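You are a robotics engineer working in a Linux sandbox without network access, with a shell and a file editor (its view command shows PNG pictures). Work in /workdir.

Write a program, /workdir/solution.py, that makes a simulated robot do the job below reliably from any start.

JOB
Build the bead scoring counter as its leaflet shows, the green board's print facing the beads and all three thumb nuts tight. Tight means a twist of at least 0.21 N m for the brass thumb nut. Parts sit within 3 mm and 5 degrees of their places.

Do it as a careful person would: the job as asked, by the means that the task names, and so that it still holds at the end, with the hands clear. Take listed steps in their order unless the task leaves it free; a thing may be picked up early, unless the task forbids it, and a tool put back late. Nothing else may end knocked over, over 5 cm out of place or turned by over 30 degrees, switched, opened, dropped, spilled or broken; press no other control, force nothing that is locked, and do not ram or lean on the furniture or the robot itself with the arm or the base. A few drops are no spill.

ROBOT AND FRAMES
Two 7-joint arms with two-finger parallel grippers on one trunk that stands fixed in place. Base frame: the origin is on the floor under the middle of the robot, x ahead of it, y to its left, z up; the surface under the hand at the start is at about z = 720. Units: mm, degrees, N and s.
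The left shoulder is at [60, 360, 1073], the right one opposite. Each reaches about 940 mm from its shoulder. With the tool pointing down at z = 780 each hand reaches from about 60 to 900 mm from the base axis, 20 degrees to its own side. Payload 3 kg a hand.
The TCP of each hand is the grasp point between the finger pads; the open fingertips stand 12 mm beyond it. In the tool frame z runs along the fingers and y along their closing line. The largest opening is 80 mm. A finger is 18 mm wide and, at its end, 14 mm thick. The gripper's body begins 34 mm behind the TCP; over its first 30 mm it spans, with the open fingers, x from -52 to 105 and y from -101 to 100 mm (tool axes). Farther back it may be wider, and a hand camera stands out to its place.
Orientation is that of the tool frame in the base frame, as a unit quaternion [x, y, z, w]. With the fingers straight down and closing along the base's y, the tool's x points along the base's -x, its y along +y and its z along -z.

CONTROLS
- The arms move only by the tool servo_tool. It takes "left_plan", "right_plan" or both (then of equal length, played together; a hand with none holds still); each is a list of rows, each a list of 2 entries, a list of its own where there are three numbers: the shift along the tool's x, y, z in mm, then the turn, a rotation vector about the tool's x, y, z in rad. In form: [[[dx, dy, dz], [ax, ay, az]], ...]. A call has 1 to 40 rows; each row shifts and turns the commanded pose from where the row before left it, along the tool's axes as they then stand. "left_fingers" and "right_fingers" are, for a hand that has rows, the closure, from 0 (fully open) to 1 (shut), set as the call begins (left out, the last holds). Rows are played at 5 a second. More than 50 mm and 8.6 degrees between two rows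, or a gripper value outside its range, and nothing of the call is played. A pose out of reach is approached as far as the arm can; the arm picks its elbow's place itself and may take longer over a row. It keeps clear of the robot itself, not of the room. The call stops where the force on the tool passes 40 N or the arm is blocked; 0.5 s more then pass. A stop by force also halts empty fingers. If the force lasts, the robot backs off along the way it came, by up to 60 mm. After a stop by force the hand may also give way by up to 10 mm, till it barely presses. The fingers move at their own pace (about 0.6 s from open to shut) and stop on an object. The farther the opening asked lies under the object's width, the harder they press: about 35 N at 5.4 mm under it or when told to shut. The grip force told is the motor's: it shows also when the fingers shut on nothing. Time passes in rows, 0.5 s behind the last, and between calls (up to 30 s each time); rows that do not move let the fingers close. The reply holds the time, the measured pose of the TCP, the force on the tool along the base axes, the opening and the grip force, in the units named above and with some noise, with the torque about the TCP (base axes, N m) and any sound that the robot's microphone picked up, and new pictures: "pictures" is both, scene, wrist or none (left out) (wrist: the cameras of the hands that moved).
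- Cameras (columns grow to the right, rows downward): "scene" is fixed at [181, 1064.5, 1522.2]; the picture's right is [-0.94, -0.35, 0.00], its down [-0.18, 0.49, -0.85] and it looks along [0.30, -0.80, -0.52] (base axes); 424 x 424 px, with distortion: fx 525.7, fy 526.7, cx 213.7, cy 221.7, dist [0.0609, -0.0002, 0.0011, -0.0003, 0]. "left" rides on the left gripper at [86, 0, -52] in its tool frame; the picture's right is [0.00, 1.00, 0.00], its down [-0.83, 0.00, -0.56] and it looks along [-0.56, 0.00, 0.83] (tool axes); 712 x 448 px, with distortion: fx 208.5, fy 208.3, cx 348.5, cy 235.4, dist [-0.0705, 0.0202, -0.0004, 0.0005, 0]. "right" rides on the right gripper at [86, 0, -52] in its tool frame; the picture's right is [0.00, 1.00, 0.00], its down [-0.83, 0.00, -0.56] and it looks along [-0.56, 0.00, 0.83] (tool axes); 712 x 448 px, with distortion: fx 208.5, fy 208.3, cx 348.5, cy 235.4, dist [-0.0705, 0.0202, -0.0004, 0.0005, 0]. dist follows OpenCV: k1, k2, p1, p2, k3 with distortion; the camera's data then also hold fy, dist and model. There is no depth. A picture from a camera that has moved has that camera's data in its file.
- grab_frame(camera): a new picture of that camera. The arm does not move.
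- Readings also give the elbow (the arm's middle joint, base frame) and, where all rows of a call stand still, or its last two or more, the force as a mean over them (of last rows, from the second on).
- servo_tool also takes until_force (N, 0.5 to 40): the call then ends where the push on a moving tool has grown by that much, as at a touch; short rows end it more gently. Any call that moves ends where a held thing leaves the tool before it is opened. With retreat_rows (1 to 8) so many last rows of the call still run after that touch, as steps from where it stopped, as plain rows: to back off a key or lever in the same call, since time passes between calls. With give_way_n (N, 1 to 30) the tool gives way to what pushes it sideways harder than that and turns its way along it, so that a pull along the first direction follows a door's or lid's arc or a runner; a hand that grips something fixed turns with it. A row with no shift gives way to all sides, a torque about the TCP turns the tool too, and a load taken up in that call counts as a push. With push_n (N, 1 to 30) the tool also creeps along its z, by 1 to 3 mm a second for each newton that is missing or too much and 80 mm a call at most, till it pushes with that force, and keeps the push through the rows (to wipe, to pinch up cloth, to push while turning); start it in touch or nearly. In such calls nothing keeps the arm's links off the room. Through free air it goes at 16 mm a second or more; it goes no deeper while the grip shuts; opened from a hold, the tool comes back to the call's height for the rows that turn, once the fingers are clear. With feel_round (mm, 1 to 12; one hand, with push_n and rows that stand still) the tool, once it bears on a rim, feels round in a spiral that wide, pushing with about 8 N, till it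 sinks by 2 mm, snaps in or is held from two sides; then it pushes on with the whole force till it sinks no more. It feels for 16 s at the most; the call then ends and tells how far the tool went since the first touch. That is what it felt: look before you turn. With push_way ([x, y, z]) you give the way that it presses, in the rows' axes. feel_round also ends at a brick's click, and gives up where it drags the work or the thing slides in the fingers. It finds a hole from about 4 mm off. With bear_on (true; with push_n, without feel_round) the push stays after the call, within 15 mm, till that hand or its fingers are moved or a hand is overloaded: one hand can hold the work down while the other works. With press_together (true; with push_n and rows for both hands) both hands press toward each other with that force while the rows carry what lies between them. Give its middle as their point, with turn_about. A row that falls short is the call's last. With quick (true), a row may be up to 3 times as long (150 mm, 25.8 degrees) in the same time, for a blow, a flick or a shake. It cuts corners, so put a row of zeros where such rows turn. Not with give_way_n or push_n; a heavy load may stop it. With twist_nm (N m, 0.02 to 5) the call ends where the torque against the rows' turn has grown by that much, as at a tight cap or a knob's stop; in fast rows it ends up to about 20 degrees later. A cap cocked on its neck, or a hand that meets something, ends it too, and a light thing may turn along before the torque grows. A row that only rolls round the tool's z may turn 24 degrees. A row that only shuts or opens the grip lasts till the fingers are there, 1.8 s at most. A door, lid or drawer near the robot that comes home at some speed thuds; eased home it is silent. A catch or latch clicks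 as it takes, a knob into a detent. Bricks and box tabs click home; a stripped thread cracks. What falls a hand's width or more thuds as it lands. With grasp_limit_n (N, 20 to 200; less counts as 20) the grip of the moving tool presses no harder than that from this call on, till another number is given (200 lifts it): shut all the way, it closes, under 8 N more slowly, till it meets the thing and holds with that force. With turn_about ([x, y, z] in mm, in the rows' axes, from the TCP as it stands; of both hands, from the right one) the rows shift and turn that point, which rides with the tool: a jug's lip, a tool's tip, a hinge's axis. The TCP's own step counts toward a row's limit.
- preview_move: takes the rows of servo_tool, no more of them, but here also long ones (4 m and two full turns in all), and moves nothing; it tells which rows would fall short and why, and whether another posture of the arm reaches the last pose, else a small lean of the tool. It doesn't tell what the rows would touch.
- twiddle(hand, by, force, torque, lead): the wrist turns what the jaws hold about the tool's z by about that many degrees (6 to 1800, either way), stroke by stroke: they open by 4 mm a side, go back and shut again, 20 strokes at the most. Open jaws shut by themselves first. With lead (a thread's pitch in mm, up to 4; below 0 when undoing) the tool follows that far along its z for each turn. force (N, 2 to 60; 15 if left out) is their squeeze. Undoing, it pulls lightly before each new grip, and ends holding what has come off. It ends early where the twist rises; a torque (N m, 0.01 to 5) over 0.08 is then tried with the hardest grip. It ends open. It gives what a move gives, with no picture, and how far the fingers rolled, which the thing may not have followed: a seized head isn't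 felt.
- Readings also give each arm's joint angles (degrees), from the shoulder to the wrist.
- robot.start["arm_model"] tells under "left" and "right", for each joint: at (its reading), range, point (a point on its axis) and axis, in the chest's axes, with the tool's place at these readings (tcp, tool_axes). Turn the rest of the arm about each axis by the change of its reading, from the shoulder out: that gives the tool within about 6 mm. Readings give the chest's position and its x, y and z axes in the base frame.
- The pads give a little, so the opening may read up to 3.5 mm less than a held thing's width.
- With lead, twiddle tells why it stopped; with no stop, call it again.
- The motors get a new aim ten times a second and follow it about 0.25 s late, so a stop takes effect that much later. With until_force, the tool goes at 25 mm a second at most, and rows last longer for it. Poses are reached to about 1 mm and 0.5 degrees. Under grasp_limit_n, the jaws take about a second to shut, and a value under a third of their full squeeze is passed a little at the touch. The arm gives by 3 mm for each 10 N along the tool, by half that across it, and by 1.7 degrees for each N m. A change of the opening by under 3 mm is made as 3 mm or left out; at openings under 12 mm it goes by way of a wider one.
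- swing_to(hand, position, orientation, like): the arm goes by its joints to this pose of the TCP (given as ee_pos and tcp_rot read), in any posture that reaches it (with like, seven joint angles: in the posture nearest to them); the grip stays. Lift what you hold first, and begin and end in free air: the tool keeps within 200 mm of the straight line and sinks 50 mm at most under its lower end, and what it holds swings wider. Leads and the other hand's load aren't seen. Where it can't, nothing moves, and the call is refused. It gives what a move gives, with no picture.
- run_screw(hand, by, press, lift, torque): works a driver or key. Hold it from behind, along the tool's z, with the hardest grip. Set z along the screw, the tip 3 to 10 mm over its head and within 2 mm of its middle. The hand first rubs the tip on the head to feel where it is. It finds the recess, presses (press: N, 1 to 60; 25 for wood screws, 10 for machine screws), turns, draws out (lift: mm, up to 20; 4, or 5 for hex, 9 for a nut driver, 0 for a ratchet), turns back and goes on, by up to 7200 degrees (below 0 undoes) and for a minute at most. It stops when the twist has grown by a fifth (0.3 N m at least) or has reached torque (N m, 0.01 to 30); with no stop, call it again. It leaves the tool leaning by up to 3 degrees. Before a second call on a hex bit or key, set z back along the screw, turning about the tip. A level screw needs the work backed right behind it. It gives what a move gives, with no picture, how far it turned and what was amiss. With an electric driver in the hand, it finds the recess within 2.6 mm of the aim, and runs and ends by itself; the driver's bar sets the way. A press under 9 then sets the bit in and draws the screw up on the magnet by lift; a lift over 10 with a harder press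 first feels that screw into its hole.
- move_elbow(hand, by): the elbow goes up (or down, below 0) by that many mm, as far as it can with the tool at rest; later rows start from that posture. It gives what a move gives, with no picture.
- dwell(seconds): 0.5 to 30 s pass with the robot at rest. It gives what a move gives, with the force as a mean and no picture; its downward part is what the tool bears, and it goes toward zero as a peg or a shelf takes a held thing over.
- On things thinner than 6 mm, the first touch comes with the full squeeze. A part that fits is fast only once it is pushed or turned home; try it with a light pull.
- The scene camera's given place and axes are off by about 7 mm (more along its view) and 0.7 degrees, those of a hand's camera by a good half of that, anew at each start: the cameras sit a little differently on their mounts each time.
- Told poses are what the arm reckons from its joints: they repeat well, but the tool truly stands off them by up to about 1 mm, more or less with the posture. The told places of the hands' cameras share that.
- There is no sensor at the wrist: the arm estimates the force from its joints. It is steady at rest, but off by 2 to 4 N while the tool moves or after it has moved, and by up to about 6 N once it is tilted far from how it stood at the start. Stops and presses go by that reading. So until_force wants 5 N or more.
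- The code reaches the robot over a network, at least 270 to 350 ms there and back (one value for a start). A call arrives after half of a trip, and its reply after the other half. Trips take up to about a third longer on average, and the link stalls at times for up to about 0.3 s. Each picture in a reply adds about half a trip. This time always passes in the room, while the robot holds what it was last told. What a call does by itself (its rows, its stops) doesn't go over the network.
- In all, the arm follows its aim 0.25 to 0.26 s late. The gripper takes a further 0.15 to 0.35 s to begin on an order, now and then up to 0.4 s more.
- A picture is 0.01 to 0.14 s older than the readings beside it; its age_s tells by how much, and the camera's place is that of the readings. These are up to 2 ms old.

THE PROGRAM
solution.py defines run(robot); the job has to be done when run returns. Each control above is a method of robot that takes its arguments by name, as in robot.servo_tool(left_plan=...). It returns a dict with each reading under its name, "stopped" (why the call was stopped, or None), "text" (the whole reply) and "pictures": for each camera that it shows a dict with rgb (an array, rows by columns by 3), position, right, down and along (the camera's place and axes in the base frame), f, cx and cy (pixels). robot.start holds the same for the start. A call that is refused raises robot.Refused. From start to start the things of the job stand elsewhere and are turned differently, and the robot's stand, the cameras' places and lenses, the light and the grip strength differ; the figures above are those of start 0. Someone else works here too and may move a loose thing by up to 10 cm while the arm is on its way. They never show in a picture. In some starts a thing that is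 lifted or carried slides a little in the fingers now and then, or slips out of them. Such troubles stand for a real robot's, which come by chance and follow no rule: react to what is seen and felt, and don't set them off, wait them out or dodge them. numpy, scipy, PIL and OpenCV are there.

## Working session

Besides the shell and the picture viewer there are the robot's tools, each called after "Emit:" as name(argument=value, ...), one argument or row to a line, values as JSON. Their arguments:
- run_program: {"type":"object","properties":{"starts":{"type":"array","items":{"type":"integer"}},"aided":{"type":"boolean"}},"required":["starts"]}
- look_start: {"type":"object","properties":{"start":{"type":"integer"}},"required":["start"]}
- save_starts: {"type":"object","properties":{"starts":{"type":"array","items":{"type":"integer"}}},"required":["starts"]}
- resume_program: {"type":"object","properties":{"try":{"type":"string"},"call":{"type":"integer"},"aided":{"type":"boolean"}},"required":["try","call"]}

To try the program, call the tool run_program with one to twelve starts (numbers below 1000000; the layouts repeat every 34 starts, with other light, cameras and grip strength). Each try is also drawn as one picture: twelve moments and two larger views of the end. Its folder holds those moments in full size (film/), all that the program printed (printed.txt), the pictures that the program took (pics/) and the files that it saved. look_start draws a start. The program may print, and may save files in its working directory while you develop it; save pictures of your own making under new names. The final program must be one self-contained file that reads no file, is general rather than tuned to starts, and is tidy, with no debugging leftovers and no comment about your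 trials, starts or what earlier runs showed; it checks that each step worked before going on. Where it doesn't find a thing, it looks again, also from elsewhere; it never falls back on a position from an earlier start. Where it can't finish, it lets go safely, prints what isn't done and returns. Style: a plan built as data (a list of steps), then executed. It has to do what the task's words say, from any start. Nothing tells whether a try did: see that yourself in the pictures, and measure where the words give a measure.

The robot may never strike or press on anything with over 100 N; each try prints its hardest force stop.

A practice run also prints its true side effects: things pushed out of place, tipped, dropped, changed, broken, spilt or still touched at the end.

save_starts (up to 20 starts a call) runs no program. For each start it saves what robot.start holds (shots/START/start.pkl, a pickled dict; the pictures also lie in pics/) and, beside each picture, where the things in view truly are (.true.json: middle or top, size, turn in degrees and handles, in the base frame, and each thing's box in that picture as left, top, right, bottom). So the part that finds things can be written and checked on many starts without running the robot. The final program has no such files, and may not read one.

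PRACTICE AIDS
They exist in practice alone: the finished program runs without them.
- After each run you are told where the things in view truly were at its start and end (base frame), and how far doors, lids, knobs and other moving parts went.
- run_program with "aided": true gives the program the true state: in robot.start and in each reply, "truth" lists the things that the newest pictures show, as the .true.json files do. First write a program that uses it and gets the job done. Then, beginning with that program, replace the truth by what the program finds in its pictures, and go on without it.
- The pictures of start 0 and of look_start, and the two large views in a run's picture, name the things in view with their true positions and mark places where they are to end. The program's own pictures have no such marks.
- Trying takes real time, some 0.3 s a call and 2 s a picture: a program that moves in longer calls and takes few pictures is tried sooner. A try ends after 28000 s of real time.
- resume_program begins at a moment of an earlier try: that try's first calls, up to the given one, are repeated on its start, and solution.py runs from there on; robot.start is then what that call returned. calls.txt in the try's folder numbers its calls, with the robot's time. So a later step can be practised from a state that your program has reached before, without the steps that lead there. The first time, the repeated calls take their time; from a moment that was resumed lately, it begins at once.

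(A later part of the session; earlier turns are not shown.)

View /workdir/v/a.png

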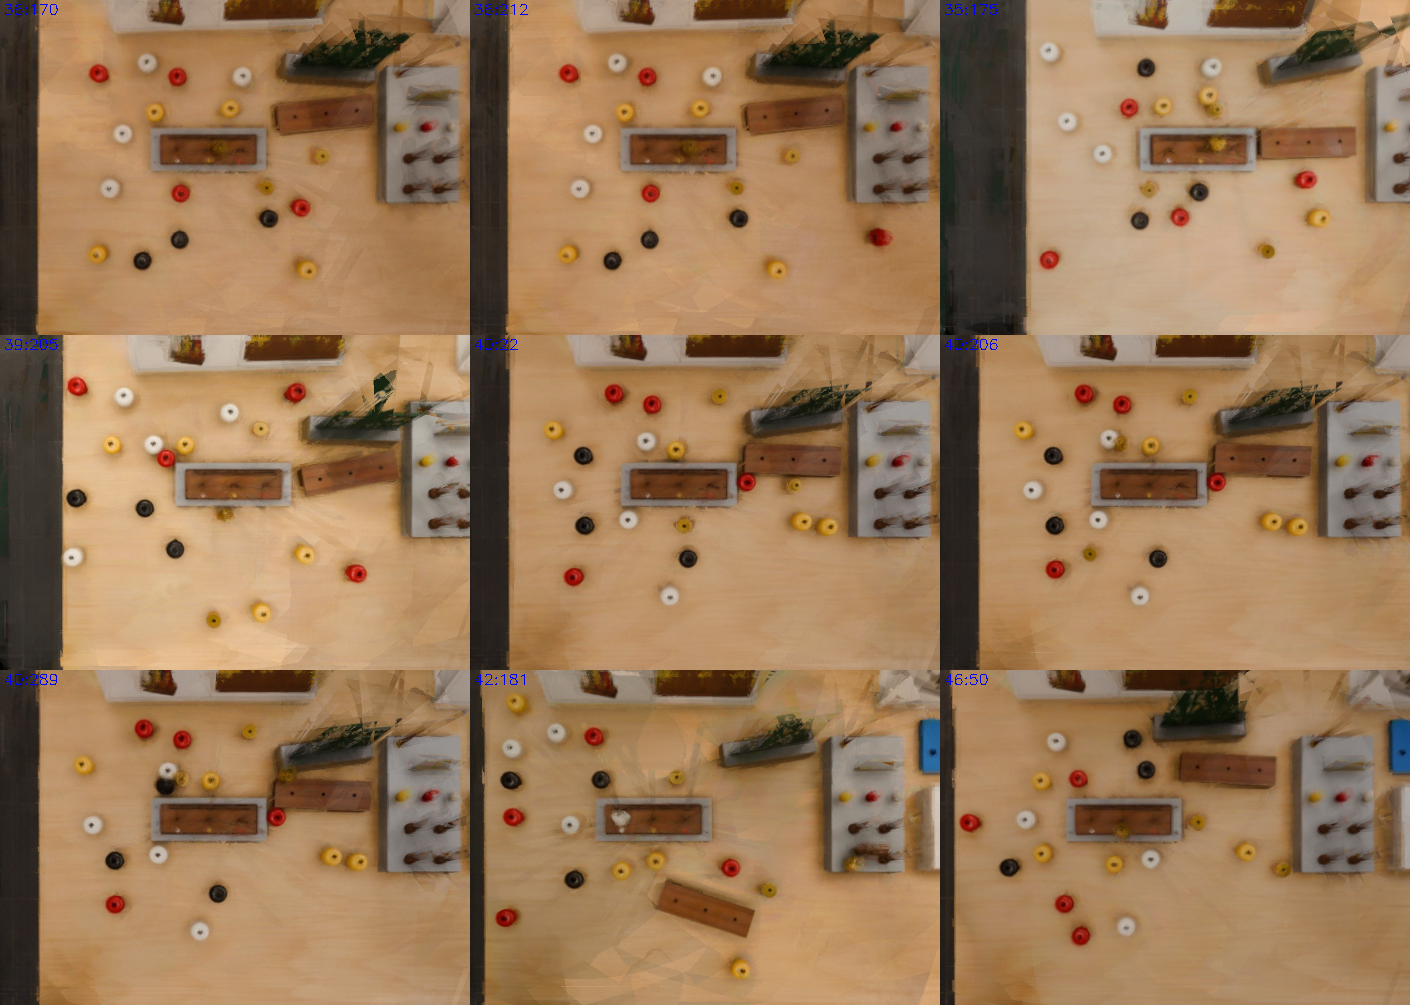

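```bash
cd /workdir && wc -l src/*.py && cat mkdev.py && cat src/a_camera.py src/b_shapes.py
```

```text
  231 src/a_camera.py
   98 src/b_shapes.py
  233 src/c_find.py
  122 src/d_arm.py
  108 src/e_world.py
  218 src/f_hand.py
  151 src/g_plan.py
  564 src/h_job.py
   47 src/z_run.py
 1772 total
import sys,glob,pickle,base64
s=''.join(open(f).read() for f in sorted(glob.glob('src/*.py')));foot=open('devfoot.py').read()
for a in sys.argv[1:]:
    if a.startswith('skip='): foot=foot.replace('SKIP = ()','SKIP = '+a[5:])
    elif a.startswith('add='): foot+=open(a[4:]).read()
    else:
        run,k=a.split(':');d=pickle.load(open(glob.glob(f'runs/{run}*/log.pkl')[0],'rb'));n,blob=d['states'][int(k)]
        foot=foot.replace('RESUME = None','RESUME = '+repr((int(k),base64.b64encode(blob),base64.b64encode(pickle.dumps(d['start'])))));print('resume at call',n)
open('solution.py','w').write(s+foot);compile(s+foot,'solution.py','exec')
import contextlib
import copy
import functools
import itertools
from dataclasses import dataclass

import cv2
import numpy as np
from scipy import ndimage
from scipy.optimize import least_squares
from scipy.spatial import ConvexHull, KDTree
from scipy.spatial.transform import Rotation

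TABLE = 720.0
AREA = (220, 1010, -600, 460)         # the part of the table that is searched: x0, x1, y0, y1


def turn(axis, degrees):
    return Rotation.from_rotvec(np.radians(degrees) * np.asarray(axis, float)).as_matrix()


def unit(v):
    return v / np.linalg.norm(v, axis=-1, keepdims=True)


def tool_pose(reply, hand):
    return (np.array(reply[hand + "_ee_pos"], float),
            Rotation.from_quat(reply[hand + "_tcp_rot"]).as_matrix())


def table_tone(rgb):
    """Lightness, redness and yellowness of each pixel, relative to the bare wooden table near it."""
    r, g, b = np.log(rgb + 8).transpose(2, 0, 1)
    tone = np.dstack([(r + g) / 2, r - g, g - b])
    wood = (r > 4.2) & (r - g > 0.1) & (r - g < 0.5) & (g - b > 0.15) & (g - b < 0.8)
    usual = np.median(tone[120:][wood[120:]], 0) if wood[120:].any() else np.median(tone, (0, 1))
    near = usual
    for slack in ([0.7, 0.1, 0.2], [0.4, 0.06, 0.12]):
        bare = (np.abs(tone - near) < slack).all(2).astype(np.float32)
        small = cv2.resize(np.dstack([(tone - usual) * bare[..., None], bare]), None, fx=0.125, fy=0.125,
                           interpolation=cv2.INTER_AREA)
        small = cv2.resize(cv2.GaussianBlur(small, None, 3), tone.shape[1::-1])
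        near = usual + small[..., :3] / (small[..., 3:] + 0.02)
    return (tone - near).astype(np.float32)


class View:
    """A picture of a hand camera, with the pose of the camera and of the tool."""

    def __init__(self, reply, hand, mount=np.zeros(6)):
        data = reply["pictures"][hand]
        self.hand = hand
        self.rgb = np.asarray(data["rgb"], np.float32)
        self.tone = table_tone(self.rgb)
        self.tcp, self.tool = tool_pose(reply, hand)
        self.gap = reply[hand + "_finger_gap"]
        self.focal = np.array([data["f"], data.get("fy", data["f"])])
        self.centre = np.array([data["cx"], data["cy"]])
        self.dist = np.array(data.get("dist", np.zeros(5)), float)
        self.told = (np.array(data["position"], float),
                     np.array([data["right"], data["down"], data["along"]], float).T)
        self.remount(mount)
        self.open = np.zeros(self.rgb.shape[:2], np.uint8)
        self.open[2:-2, 2:-2] = 1
        half = self.gap / 2
        pad = corners([-9.5, half, -6.5], [9.5, half + 15, 9.5])
        link = np.r_[corners([-10, half + 7, -6], [10, half + 16, -6]),
                     corners([-14, half + 18, -34], [14, half + 48, -34])]
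        palm = corners([-25, -160, -60], [25, 160, -26])
        self.cover([self.tcp + part @ self.tool.T for part in (pad, link, pad * [1, -1, 1], link * [1, -1, 1], palm)])

    def remount(self, mount):
        """Corrects the told camera pose by a shift (mm) and a turn (degrees) in its own axes."""
        place, axes = self.told
        self.place = place + axes @ mount[:3]
        self.axes = axes @ turn(mount[3:], 1)

    def cover(self, bodies):
        self.open = self.open.copy()
        for body in bodies:
            if ((body - self.place) @ self.axes[:, 2]).max() > 1:
                cv2.fillPoly(self.open, [np.round(self.project(silhouette(self, body)[:, 0])).astype(np.int32)], 0)

    def past(self, bodies):
        """This view without what the convex bodies cover."""
        other = copy.copy(self)
        other.cover(bodies)
        return other

    def shows(self, pixels):
        """Which pixels lie in the picture and are not covered."""
        return self.sample(pixels, self.open, cv2.INTER_NEAREST) > 0

    def project(self, points):
        q = (np.asarray(points) - self.place) @ self.axes
        depth = np.maximum(q[..., 2], 1e-3)
        x, y = np.clip(q[..., 0] / depth, -4, 4), np.clip(q[..., 1] / depth, -4, 4)
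        k1, k2, p1, p2, k3 = self.dist
        r = x * x + y * y
        g = 1 + r * (k1 + r * (k2 + r * k3))
        return self.centre + self.focal * np.stack([x * g + 2 * p1 * x * y + p2 * (r + 2 * x * x),
                                                    y * g + 2 * p2 * x * y + p1 * (r + 2 * y * y)], -1)

    def ray(self, pixels):
        pixels = np.asarray(pixels, float)
        matrix = np.eye(3)
        matrix[[0, 1], [0, 1]], matrix[:2, 2] = self.focal, self.centre
        flat = cv2.undistortPointsIter(pixels.reshape(-1, 1, 2), matrix, self.dist, None, None,
                                       (3, 50, 1e-9)).reshape(-1, 2)
        return unit(np.c_[flat, np.ones(len(flat))] @ self.axes.T).reshape(pixels.shape[:-1] + (3,))

    def on_level(self, pixels, z):
        d = self.ray(pixels)
        return self.place + d * ((z - self.place[2]) / d[..., 2])[..., None]

    def sample(self, pixels, image=None, how=cv2.INTER_LINEAR):
        pixels = np.asarray(pixels, np.float32)
        grid = pixels if pixels.ndim == 3 else pixels.reshape(-1, 1, 2)
        image = self.rgb if image is None else image
        return cv2.remap(image, grid, None, how).reshape(pixels.shape[:-1] + image.shape[2:])


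def corners(low, high):
    return np.array(list(itertools.product(*zip(low, high))), float)


def circle(radius, z=0.0, count=36):
    angle = np.linspace(0, 2 * np.pi, count + 1)
    return np.c_[radius * np.cos(angle), radius * np.sin(angle), np.full(count + 1, float(z))]


def chain(points):
    return np.stack([points[:-1], points[1:]], 1)


def silhouette(view, points, step=4.0):
    """The outline of the convex body that the points span, in pieces of about step pixels."""
    q = (points - view.place) @ view.axes
    flat = (q[:, :2] / np.maximum(q[:, 2:], 1)).astype(np.float32)
    order = cv2.convexHull(flat, returnPoints=False).ravel()
    order = np.r_[order, order[0]]
    run = np.r_[0, np.cumsum(np.linalg.norm(np.diff(flat[order], axis=0), axis=1))]
    at = np.linspace(0, run[-1], int(np.clip(run[-1] * view.focal[0] / step, 16, 200)))
    return chain(np.stack([np.interp(at, run, column) for column in points[order].T], 1))


def level_grid(area, z, step):
    x, y = np.meshgrid(np.arange(area[0], area[1], step), np.arange(area[2], area[3], step), indexing="ij")
    return np.stack([x, y, np.full(x.shape, float(z))], -1)


def match_features(views):
    """Pairs of rays (in camera axes) that show the same spot of the table in two views."""
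    sift, grid, found = cv2.SIFT_create(1500, contrastThreshold=0.012), level_grid(AREA, TABLE + 5, 1.25), []
    for view in views:
        grey = view.sample(view.project(grid), view.rgb.mean(2), cv2.INTER_CUBIC)
        keys, codes = sift.detectAndCompute(np.clip(grey, 0, 255).astype(np.uint8), None)
        spots = grid[0, 0] + 1.25 * np.array([(k.pt[1], k.pt[0], 0) for k in keys])
        found.append((spots, unit(spots - view.place) @ view.axes, codes))
    pairs = []
    for i, j in itertools.combinations(range(len(views)), 2):
        if np.linalg.norm(views[i].place - views[j].place) < 40:
            continue
        for best, second in cv2.BFMatcher().knnMatch(found[i][2], found[j][2], k=2):
            a, b = best.queryIdx, best.trainIdx
            if best.distance < 0.75 * second.distance and np.linalg.norm(found[i][0][a] - found[j][0][b]) < 25:
                pairs.append((i, j, found[i][1][a], found[j][1][b]))
    return [np.array(column) for column in zip(*pairs)]


def strokes(start, end, count):
    """A straight edge cut into short pieces: an array of [piece, end, xyz]."""
    return chain(np.linspace(start, end, count + 1))


def find_edges(view, image, pieces, reach, signed=False):
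    """The strongest step along each piece within reach (pixels) of it: pixels, normals and strengths.

    With signed, only a rise from the piece's left to its right counts."""
    ends, middle = view.project(pieces), view.project(pieces.mean(1))
    along = unit(ends[:, 1] - ends[:, 0] + 1e-9)
    normal = along[:, ::-1] * [-1, 1]
    offsets = np.arange(-reach - 1, reach + 1.01, 0.25)
    line = middle[:, None] + offsets[:, None] * normal[:, None]
    profiles = [np.atleast_3d(view.sample(line + k * along[:, None], image)) for k in (-1, 0, 1)]
    across = 4 * ndimage.gaussian_filter1d(sum(profiles) / 3, 2.5, axis=1, order=1, mode="nearest")
    aslant = ndimage.gaussian_filter1d((profiles[2] - profiles[0]) / 2, 2.5, axis=1, mode="nearest")
    step = np.maximum(across.mean(2), 0) if signed else np.linalg.norm(across, axis=2)
    clean = np.maximum(step - 1.3 * np.linalg.norm(aslant, axis=2), 0)
    rows = np.arange(len(pieces))
    best = 4 + (clean * np.exp(-0.4 * (offsets / reach) ** 2))[:, 4:-4].argmax(1)
    for _ in range(3):
        best = best + np.argmax([step[rows, best + k] for k in (-1, 0, 1)], 0) - 1
    before, peak, after = (step[rows, best + k] for k in (-1, 0, 1))
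    shift = offsets[best] + 0.125 * np.clip((after - before) / np.maximum(2 * peak - before - after, 1e-6), -2, 2)
    return middle + shift[:, None] * normal, normal, clean[rows, best]


def pad_edges(view):
    """The outer, lower and far edges of the fingers' dark pads."""
    half = view.gap / 2
    one = np.concatenate([strokes([9, half + 9.15, -4], [9, half + 9.15, 7], 4),
                          strokes([9, half + 7, 8.85], [9, half + 1, 8.85], 3),
                          strokes([-9, half + 1, -5.8], [-9, half + 6, -5.8], 2)])
    return view.tcp + np.concatenate([one, (one * [1, -1, 1])[:, ::-1]]) @ view.tool.T


def calibrate(views):
    """How the camera truly sits on the hand, from spots seen twice and from the finger pads."""
    first, second, rays_a, rays_b = match_features(views)
    view, bright = views[0], np.max([v.rgb for v in views], 0)

    def misfit(mount, pads=None):
        for v in views:
            v.remount(mount)
        places, axes = np.array([v.place for v in views]), np.array([v.axes for v in views])
        a, b = np.einsum("nij,nj->ni", axes[first], rays_a), np.einsum("nij,nj->ni", axes[second], rays_b)
        base = unit(places[second] - places[first])
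        skew = (np.cross(a, b) * base).sum(1) / np.sqrt((np.cross(a, base) ** 2 + np.cross(b, base) ** 2).sum(1))
        terms = [skew * view.focal[0], mount[:3] / 10]
        if pads is not None:
            terms += [((view.project(pad_edges(view).mean(1)) - pads[0]) * pads[1]).sum(1)] * 8
        return np.concatenate(terms)

    mount = least_squares(misfit, np.zeros(6), loss="cauchy", f_scale=0.3).x
    for reach in (5, 2):
        misfit(mount)
        pads = find_edges(view, bright, pad_edges(view), reach, True)
        mount = least_squares(misfit, mount, args=(pads,), loss="soft_l1" if reach > 2 else "cauchy", f_scale=0.3).x
    misfit(mount)
    return mount


class Shape:
    """A part as a camera sees it: convex bodies, further edges, and the image that shows them best."""

    def __init__(self, bodies, lines=(), image=lambda view: view.rgb):
        self.bodies, self.lines, self.image = bodies, list(lines), image

    def edges(self, view, place, axes):
        """The part's visible edges in its own frame."""
        outlines = [(silhouette(view, place + body @ axes.T) - place) @ axes for body in self.bodies]
        pieces = np.concatenate(self.lines + outlines)
        return pieces[view.shows(view.project(place + pieces.mean(1) @ axes.T))]


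def fit(views, shape, place, axes, slack, reaches=(4, 2, 1.2)):
    """Moves a shape till its edges lie on those in the views.

    slack tells how far it may shift along and turn about its own axes (mm, degrees).
    Gives the pose and the share of the edges that the pictures bear out."""
    slack = np.maximum(np.asarray(slack, float), 1e-3)
    place, axes, move = np.asarray(place, float), np.asarray(axes, float), np.zeros(6)
    images = [shape.image(view) for view in views]

    def pose(move):
        return place + axes @ move[:3], axes @ turn(move[3:], 1)

    def misfit(move):
        p, r = pose(move)
        return np.concatenate([((view.project(p + points @ r.T) - pixels) * normals).sum(1)
                               for view, points, pixels, normals, _ in seen])

    for reach in (*reaches, None):
        p, r = pose(move)
        seen = []
        for view, image in zip(views, images):
            pieces = shape.edges(view, p, r)
            if len(pieces) > 5:
                seen.append((view, pieces.mean(1), *find_edges(view, image, p + pieces @ r.T, reach or 3)))
        if not seen:
            return p, r, 0.0
        trust = np.clip(np.concatenate([entry[-1] for entry in seen]) / 4, 0, 1) ** 2
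        start, error = move, misfit(move)
        if reach is None:
            return p, r, float(np.mean((np.abs(error) < 0.8) * trust))
        slope = np.stack([(misfit(move + 0.05 * d) - error) / 0.05 for d in np.eye(6)], 1)
        for width in np.geomspace(reach, max(reach / 4, 0.5), 8):
            weight = trust / (1 + ((error + slope @ (move - start)) / width) ** 2) ** 2 / (1.5 * width) ** 2
            normal = slope.T @ (weight[:, None] * slope) + np.diag(slack ** -2)
            move = start - np.linalg.solve(normal, slope.T @ (weight * error) + start / slack ** 2)


def best_fit(views, shape, places, axes, slack, reaches=(4, 2, 1.2)):
    return max((fit(views, shape, place, axes, slack, reaches) for place in places), key=lambda result: result[2])


def frame(yaw):
    return turn([0, 0, 1], yaw)


def yaw_of(axes):
    return np.degrees(np.arctan2(axes[1, 0], axes[0, 0]))


def rectangle(half_x, half_y, z=0.0, x=0.0, step=8):
    ring = np.array([(1, 1), (-1, 1), (-1, -1), (1, -1), (1, 1)]) * [half_x, half_y] + [x, 0]
    return np.concatenate([strokes([*a, z], [*b, z], max(1, int(np.linalg.norm(b - a) / step)))
                           for a, b in zip(ring, ring[1:])])


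def greenness(view):
    """0 to 100: how much each pixel looks like the dark green board."""
    light, red, yellow = cv2.GaussianBlur(view.tone, None, 0.7).transpose(2, 0, 1)
    return (100 * np.clip((-red - 0.05) / 0.2, 0, 1) * np.clip((-light - 0.45) / 0.9, 0, 1)
            * np.clip((yellow + 0.7) / 0.3, 0, 1))


# Sizes in mm. The base, the bar and the board have their x across and their y along their length;
# the origin of each is the middle of its top. A nut's origin is the middle of its top, a bead's its centre.
PITCH, BASE_TOP, SHOULDER, TIP, GROOVE = 62.0, TABLE + 20, TABLE + 165, TABLE + 195, 23.3
BEAD_HEIGHT, NUT_HEIGHT, BAR_HEIGHT, BOARD_HEIGHT, BOARD_HALF = 20.0, 14.0, 14.0, 159.0, 80.0
BOARD_TOP = TABLE + 163.5           # in its stand as in the groove
HOLES = np.array([[0, PITCH, 0], [0, 0, 0], [0, -PITCH, 0]])
BEAD = Shape([np.concatenate([circle(11.2 + 6.9 * np.cos(a), side * (1 + 9 * np.sin(a)))
                              for a in np.linspace(0, np.pi / 2, 6) for side in (1, -1)])],
             [chain(circle(5.0, 8.8, 8))])
NUT = Shape([np.r_[circle(14.8), circle(14.8, -8.8)]], [chain(circle(3.1, 0, 8))])
UPTURNED_NUT = Shape([np.r_[circle(14.8, -5.2), circle(14.8, -NUT_HEIGHT)], np.r_[circle(9), circle(9, -5.2)]], NUT.lines)
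BAR = Shape([corners([-29, -95, -BAR_HEIGHT], [29, 95, 0])], [chain(circle(3.3, 0, 10)) + hole for hole in HOLES])
JIG = Shape([], [rectangle(43.5, 116, -8)])
FRAME = Shape([], [rectangle(29, 95), rectangle(2.2, 80.2, 0, GROOVE)]
              + [chain(circle(4.5, 0, 10)) + hole - [GROOVE, 0, 0] for hole in HOLES])
BASE = Shape([], JIG.lines + FRAME.lines)
TIPS = Shape([np.r_[circle(2.5, TIP - BASE_TOP), circle(2.5, SHOULDER - BASE_TOP)] + hole for hole in HOLES])
BOARD = Shape([corners([-2, -BOARD_HALF, -BOARD_HEIGHT + 12], [2, BOARD_HALF, 0])])
GREEN_BOARD = Shape(BOARD.bodies, image=greenness)
SLIDE = np.array([8, 8, 0, 0, 0, 0])
SLIDE_AND_TURN = np.array([8, 8, 0, 0, 0, 3])
```

```bash
cd /workdir && cat src/c_find.py
```

```text
UNSEEN = np.array([0.6, 0.0, 0.0])     # the tone given to what no view shows: like neither the table nor a part


def median_tone(views, grid):
    layers = []
    for view in views:
        pixels = view.project(grid)
        layer = view.sample(pixels, view.tone)
        layer[~view.shows(pixels) | (unit(grid - view.place)[..., 2] > -0.5)] = np.inf
        layers.append(layer)
    layers = np.sort(layers, 0)
    count = np.isfinite(layers).sum(0, keepdims=True)
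    middle = sum(np.take_along_axis(layers, np.maximum(k, 0), 0)[0] for k in ((count - 1) // 2, count // 2)) / 2
    return np.where(count[0] > 0, middle, UNSEEN).astype(np.float32)


def mosaic(views, area, z, step=1.0):
    """The level z from above in table tones: the median of what the views show, and the points of that level."""
    grid = level_grid(area, z, step)
    return np.concatenate([median_tone(views, grid[row:row + 40]) for row in range(0, len(grid), 40)]), grid


def box(u, v, half_x, half_y):
    return (np.abs(u) <= half_x) & (np.abs(v) <= half_y)


def best_match(grid, size, yaws, *terms):
    """Where a pattern fits best. Each term is a weight, an image and the zone (of u, v) to average it over."""
    step = grid[1, 0, 0] - grid[0, 0, 0]
    x, y = np.mgrid[-int(size / step):int(size / step) + 1, -int(size / step):int(size / step) + 1] * step
    best = (-np.inf, None, None)
    for yaw in yaws:
        u, v = np.einsum("ij,ikl->jkl", frame(yaw)[:2, :2], [x, y])
        score = 0
        for weight, image, zone in terms:
            kernel = zone(u, v).astype(np.float32)
            score = score + weight * cv2.filter2D(image.astype(np.float32), -1, kernel / kernel.sum(),
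                                                  borderType=cv2.BORDER_CONSTANT)
        if score.max() > best[0]:
            best = (score.max(), grid[np.unravel_index(score.argmax(), score.shape)], frame(yaw))
    return best


def brown_in(tones):
    return (tones[..., 1] > 0.1) & (tones[..., 0] < -0.2)


def grey_in(tones):
    return (tones[..., 1] < -0.08) & (tones[..., 2] < -0.12)


def strangeness(tones):
    """0 on bare table, lit or shaded, 1 on anything else."""
    shade = np.clip(-tones[..., :1], 0, 0.7)
    off = tones - np.clip(tones, shade * [-1, 0, 0], shade * [0, 0.15, 0.8])
    return np.clip(np.abs(off / [0.5, 0.12, 0.3]).max(-1) * 1.5 - 0.5, 0, 1)


def table_top(tones):
    """The part of a mosaic that lies behind the table's front edge and between its sides."""
    wood, onward = ndimage.binary_opening(strangeness(tones) < 0.3, iterations=3), np.logical_or.accumulate
    across = wood[:len(wood) // 2].mean(0) > 0.35
    return np.outer(onward(wood.mean(1) > 0.45), onward(across) & onward(across[::-1])[::-1])


def steepest(views, place, count):
    """The views that look down on a place most nearly from above."""
    showing = [view for view in views if view.shows(view.project(place[None]))[0]]
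    return sorted(showing, key=lambda view: unit(place - view.place)[2])[:count]


def find_base(views):
    tones, grid = mosaic(views, AREA, BASE_TOP - 5, 2.0)
    score, place, axes = best_match(grid, 125, range(-44, 45, 4),
                                    (0.5, brown_in(tones), lambda u, v: box(u, v, 27, 92)),
                                    (0.5, grey_in(tones), lambda u, v: box(u, v, 41, 110) & ~box(u, v, 30, 96)))
    if score < 0.7:
        return None
    return fit(views, BASE, np.r_[place[:2], BASE_TOP], axes, SLIDE_AND_TURN)[:2]


def find_bar(views, area=AREA):
    tones, grid = mosaic(views, area, TABLE + BAR_HEIGHT, 2.0)
    brown = brown_in(tones)
    score, place, axes = best_match(grid, 125, range(-90, 90, 4),
                                    (1, brown, lambda u, v: box(u, v, 28, 94)),
                                    (-1, brown | grey_in(tones), lambda u, v: box(u, v, 41, 107) & ~box(u, v, 31, 97)))
    if score < 0.45:
        return None
    place, axes, share = best_fit(steepest(views, place, 5), BAR, [place + k * axes[:, 1] for k in range(-25, 26, 5)],
                                  axes, SLIDE_AND_TURN, (6, 4, 2, 1.2))
    return (place, axes) if share > 0.55 else None


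def find_board(views, area=AREA):
    """The upright board: where all views see green over its height."""
    images, levels = [ndimage.grey_closing(greenness(view), 7) / 100 for view in views], []
    for z in (TABLE + 35, TABLE + 85, TABLE + 140):
        grid, green, count = level_grid(area, z, 3.0), 0, 0
        for view, image in zip(views, images):
            pixels = view.project(grid)
            green, count = green + view.sample(pixels, image) * view.shows(pixels), count + view.shows(pixels)
        levels.append(green / (count + 0.5))
    green, top = np.min(levels, 0), table_top(mosaic(views, area, TABLE, 3.0)[0])
    score, place, axes = best_match(grid, 110, range(-90, 90, 3),
                                    (1, green * ndimage.binary_erosion(top, iterations=10),
                                     lambda u, v: box(u, v, 3, 78)),
                                    (-0.7, green, lambda u, v: box(u, v, 45, 100) & ~box(u, v, 6, 83)))
    if score < 0.25:
        return None
    place, axes, share = fit(views, GREEN_BOARD, level(place, BOARD_TOP), axes, [8, 8, 2, 0, 2, 5], (10, 6, 3, 1.5))
    return (place, axes) if share > 0.3 else None


def fit_board(view, expected, slack):
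    """The board near where it is expected: by its edges, from there and from where its green lies."""
    green = fit([view], GREEN_BOARD, *expected, slack, (12, 8, 4, 2))[:2]
    return max((fit([view], BOARD, *start, slack) for start in (expected, green)), key=lambda result: result[2])


def find_leaflet(views, base):
    """The middle of the leaflet's lower edge, behind the base."""
    area = (base[0][0] + 80, base[0][0] + 340, base[0][1] - 330, base[0][1] + 330)
    tones, grid = mosaic(views, area, TABLE + 2, 2.0)
    paper = grey_in(tones) & (tones[..., 0] > -0.8)
    score, place, axes = best_match(grid, 240, yaw_of(base[1]) + np.arange(-16, 17, 2),
                                    (1, paper, lambda u, v: box(u - 8, v, 8, 210)),
                                    (-1, paper, lambda u, v: box(u, v, 16, 230) & ~box(u - 8, v, 8, 212)))
    return (place, axes) if score > 0.4 else None


def ring_mean(image, inner, outer):
    r = np.hypot(*np.mgrid[-outer:outer + 1, -outer:outer + 1])
    kernel = ((r >= inner) & (r <= outer)).astype(np.float32)
    return cv2.filter2D(image.astype(np.float32), -1, kernel / kernel.sum())


def peaks(score, least, apart):
    return list(zip(*np.nonzero((score > least) & (score == ndimage.maximum_filter(score, 2 * apart + 1)))))


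def colour_name(tone):
    light, red, yellow = tone
    if red > 0.45:
        return "red"
    if light < -0.7 and yellow < 0.15:
        return "black"
    return "white" if red < -0.07 and yellow < -0.05 else "yellow"


def tone_at(views, points):
    """The median tone that the views show at these points."""
    seen = [view.sample(pixels, view.tone)[view.shows(pixels)]
            for view in views for pixels in [view.project(points)]]
    return np.median(np.concatenate(seen), 0) if sum(map(len, seen)) else np.zeros(3)


def judge_round(views, spot, expected=None):
    """The bead or nut that best explains the views at this spot, as (kind, place, share), or None.

    For the expected kind a good outline is enough, since a shiny top may mirror what stands behind it."""
    best = None
    for shape, z in ((BEAD, BEAD_HEIGHT / 2), (NUT, NUT_HEIGHT)):
        place, _, share = fit(views, shape, np.r_[spot[:2], TABLE + z], np.eye(3), SLIDE, (7, 4, 2, 1.2))
        top = np.r_[place[:2], TABLE + (18 if shape is BEAD else NUT_HEIGHT)]
        face, hole = tone_at(views, top + circle(11)), tone_at(views, top + circle(1.5))
        kind = colour_name(face) if shape is BEAD else "nut"
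        pierced = hole[0] < face[0] - 0.2 or kind in ("red", "black") or face[2] > 0.6
        brassy = face[1] < 0.3 and (face[0] > -0.3 or face[2] > 0.2)
        likely = share > 0.45 and pierced and (shape is BEAD or brassy) or share > 0.55 and kind == expected
        if likely and (best is None or share > best[2]):
            best = (kind, place, share)
    return best


def find_rounds(views, area=AREA):
    """The beads and nuts that lie on the table."""
    tones, grid = mosaic(views, area, TABLE + 16, 1.0)
    strange = strangeness(tones)
    around = ring_mean(strange, 24, 30)
    blobs = cv2.GaussianBlur(ring_mean(strange, 0, 16) - around, None, 4)
    holes = np.where(around < 0.75, ring_mean(tones[..., 0], 6, 10) - ring_mean(tones[..., 0], 0, 3), 0)
    found = []
    for spot in peaks(holes, 0.3, 10) + peaks(blobs, 0.25, 14):
        if not any(np.linalg.norm(place[:2] - grid[spot][:2]) < 22 and share > 0.7 for _, place, share in found):
            found += filter(None, [judge_round(steepest(views, grid[spot], 3), grid[spot])])
    found.sort(key=lambda entry: -entry[2])
    return [entry for k, entry in enumerate(found)
            if all(np.linalg.norm(entry[1][:2] - other[1][:2]) > 22 for other in found[:k])]


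def tops_stack(view, centre, colour):
    """Whether a bead shows on its rod by its outline or its colour, where the bead under it cannot."""
    rod = level(centre, BASE_TOP) + np.r_[circle(5.5), circle(5.5, TIP - BASE_TOP)]
    view = view.past([centre - [0, 0, BEAD_HEIGHT - 2] + 1.05 * BEAD.bodies[0], rod])
    light, red, yellow = tone_at([view], centre + np.r_[circle(10, 9), circle(13, 8)])
    coloured = {"white": light > 0.02 and red < -0.08, "yellow": light > -0.3 and yellow > 0.25,
                "red": red > 0.6, "black": light < -0.8}[colour]
    return fit([view], BEAD, centre, np.eye(3), [1, 1, 0.3, 0, 0, 0], (2.5, 1.5))[2] > (0.15 if coloured else 0.45)


def shows_blank(view, board):
    """Whether the view shows the side of the board that has no light print along its top."""
    pixels = view.project(block(board, [0, -70, -45], [0, 70, -8], 1.0))
    light = view.sample(pixels, view.tone)[view.shows(pixels), 0]
    return len(light) > 3000 and np.mean(light > np.percentile(light, 25) + 0.5) < 0.02


def find_upturned_nut(view, spot):
    """Where the nut at this spot is, if it lies with its collar up."""
    (place, _, share), usual = (fit([view], shape, np.r_[spot[:2], TABLE + NUT_HEIGHT], np.eye(3), SLIDE, (7, 4, 2, 1.2))
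                                for shape in (UPTURNED_NUT, NUT))
    return place if share > max(0.4, usual[2]) else None


def sight_hanging_frame(view, expected):
    """The pose of the frame as it hangs from the fingers, through which it may have slid."""
    drop = np.array([0, 0, SHOULDER - BASE_TOP])
    place, axes, share = best_fit([view], Shape([], [line - drop for line in FRAME.lines]),
                                  [expected[0] + expected[1] @ (drop - [0, 0, slid]) for slid in range(-5, 25, 5)],
                                  expected[1], [0.4, 0.4, 4, 2, 2, 3], (8, 4, 2, 1.2))
    return (place - axes @ drop, axes) if share > 0.4 else expected


def board_lean(view, bar):
    """By how many degrees the board under the bar leans away from the rods, as its left edge shows; or None."""
    middle = fit([view], BAR, *bar, [2, 2, 2, 0.5, 0.5, 0.5])[0]
    foot = level(middle + GROOVE * bar[1][:, 0], BOARD_TOP - BOARD_HEIGHT)
    edge = Shape([], [strokes([2, BOARD_HALF, 75], [2, BOARD_HALF, 125], 12)])
    _, axes, share = fit([view], edge, foot, bar[1], [0, 0, 0, 0, 3, 0], (10, 5, 2, 1.2))
    return np.degrees(axes[:, 2] @ bar[1][:, 0]) if share > 0.6 else None
```

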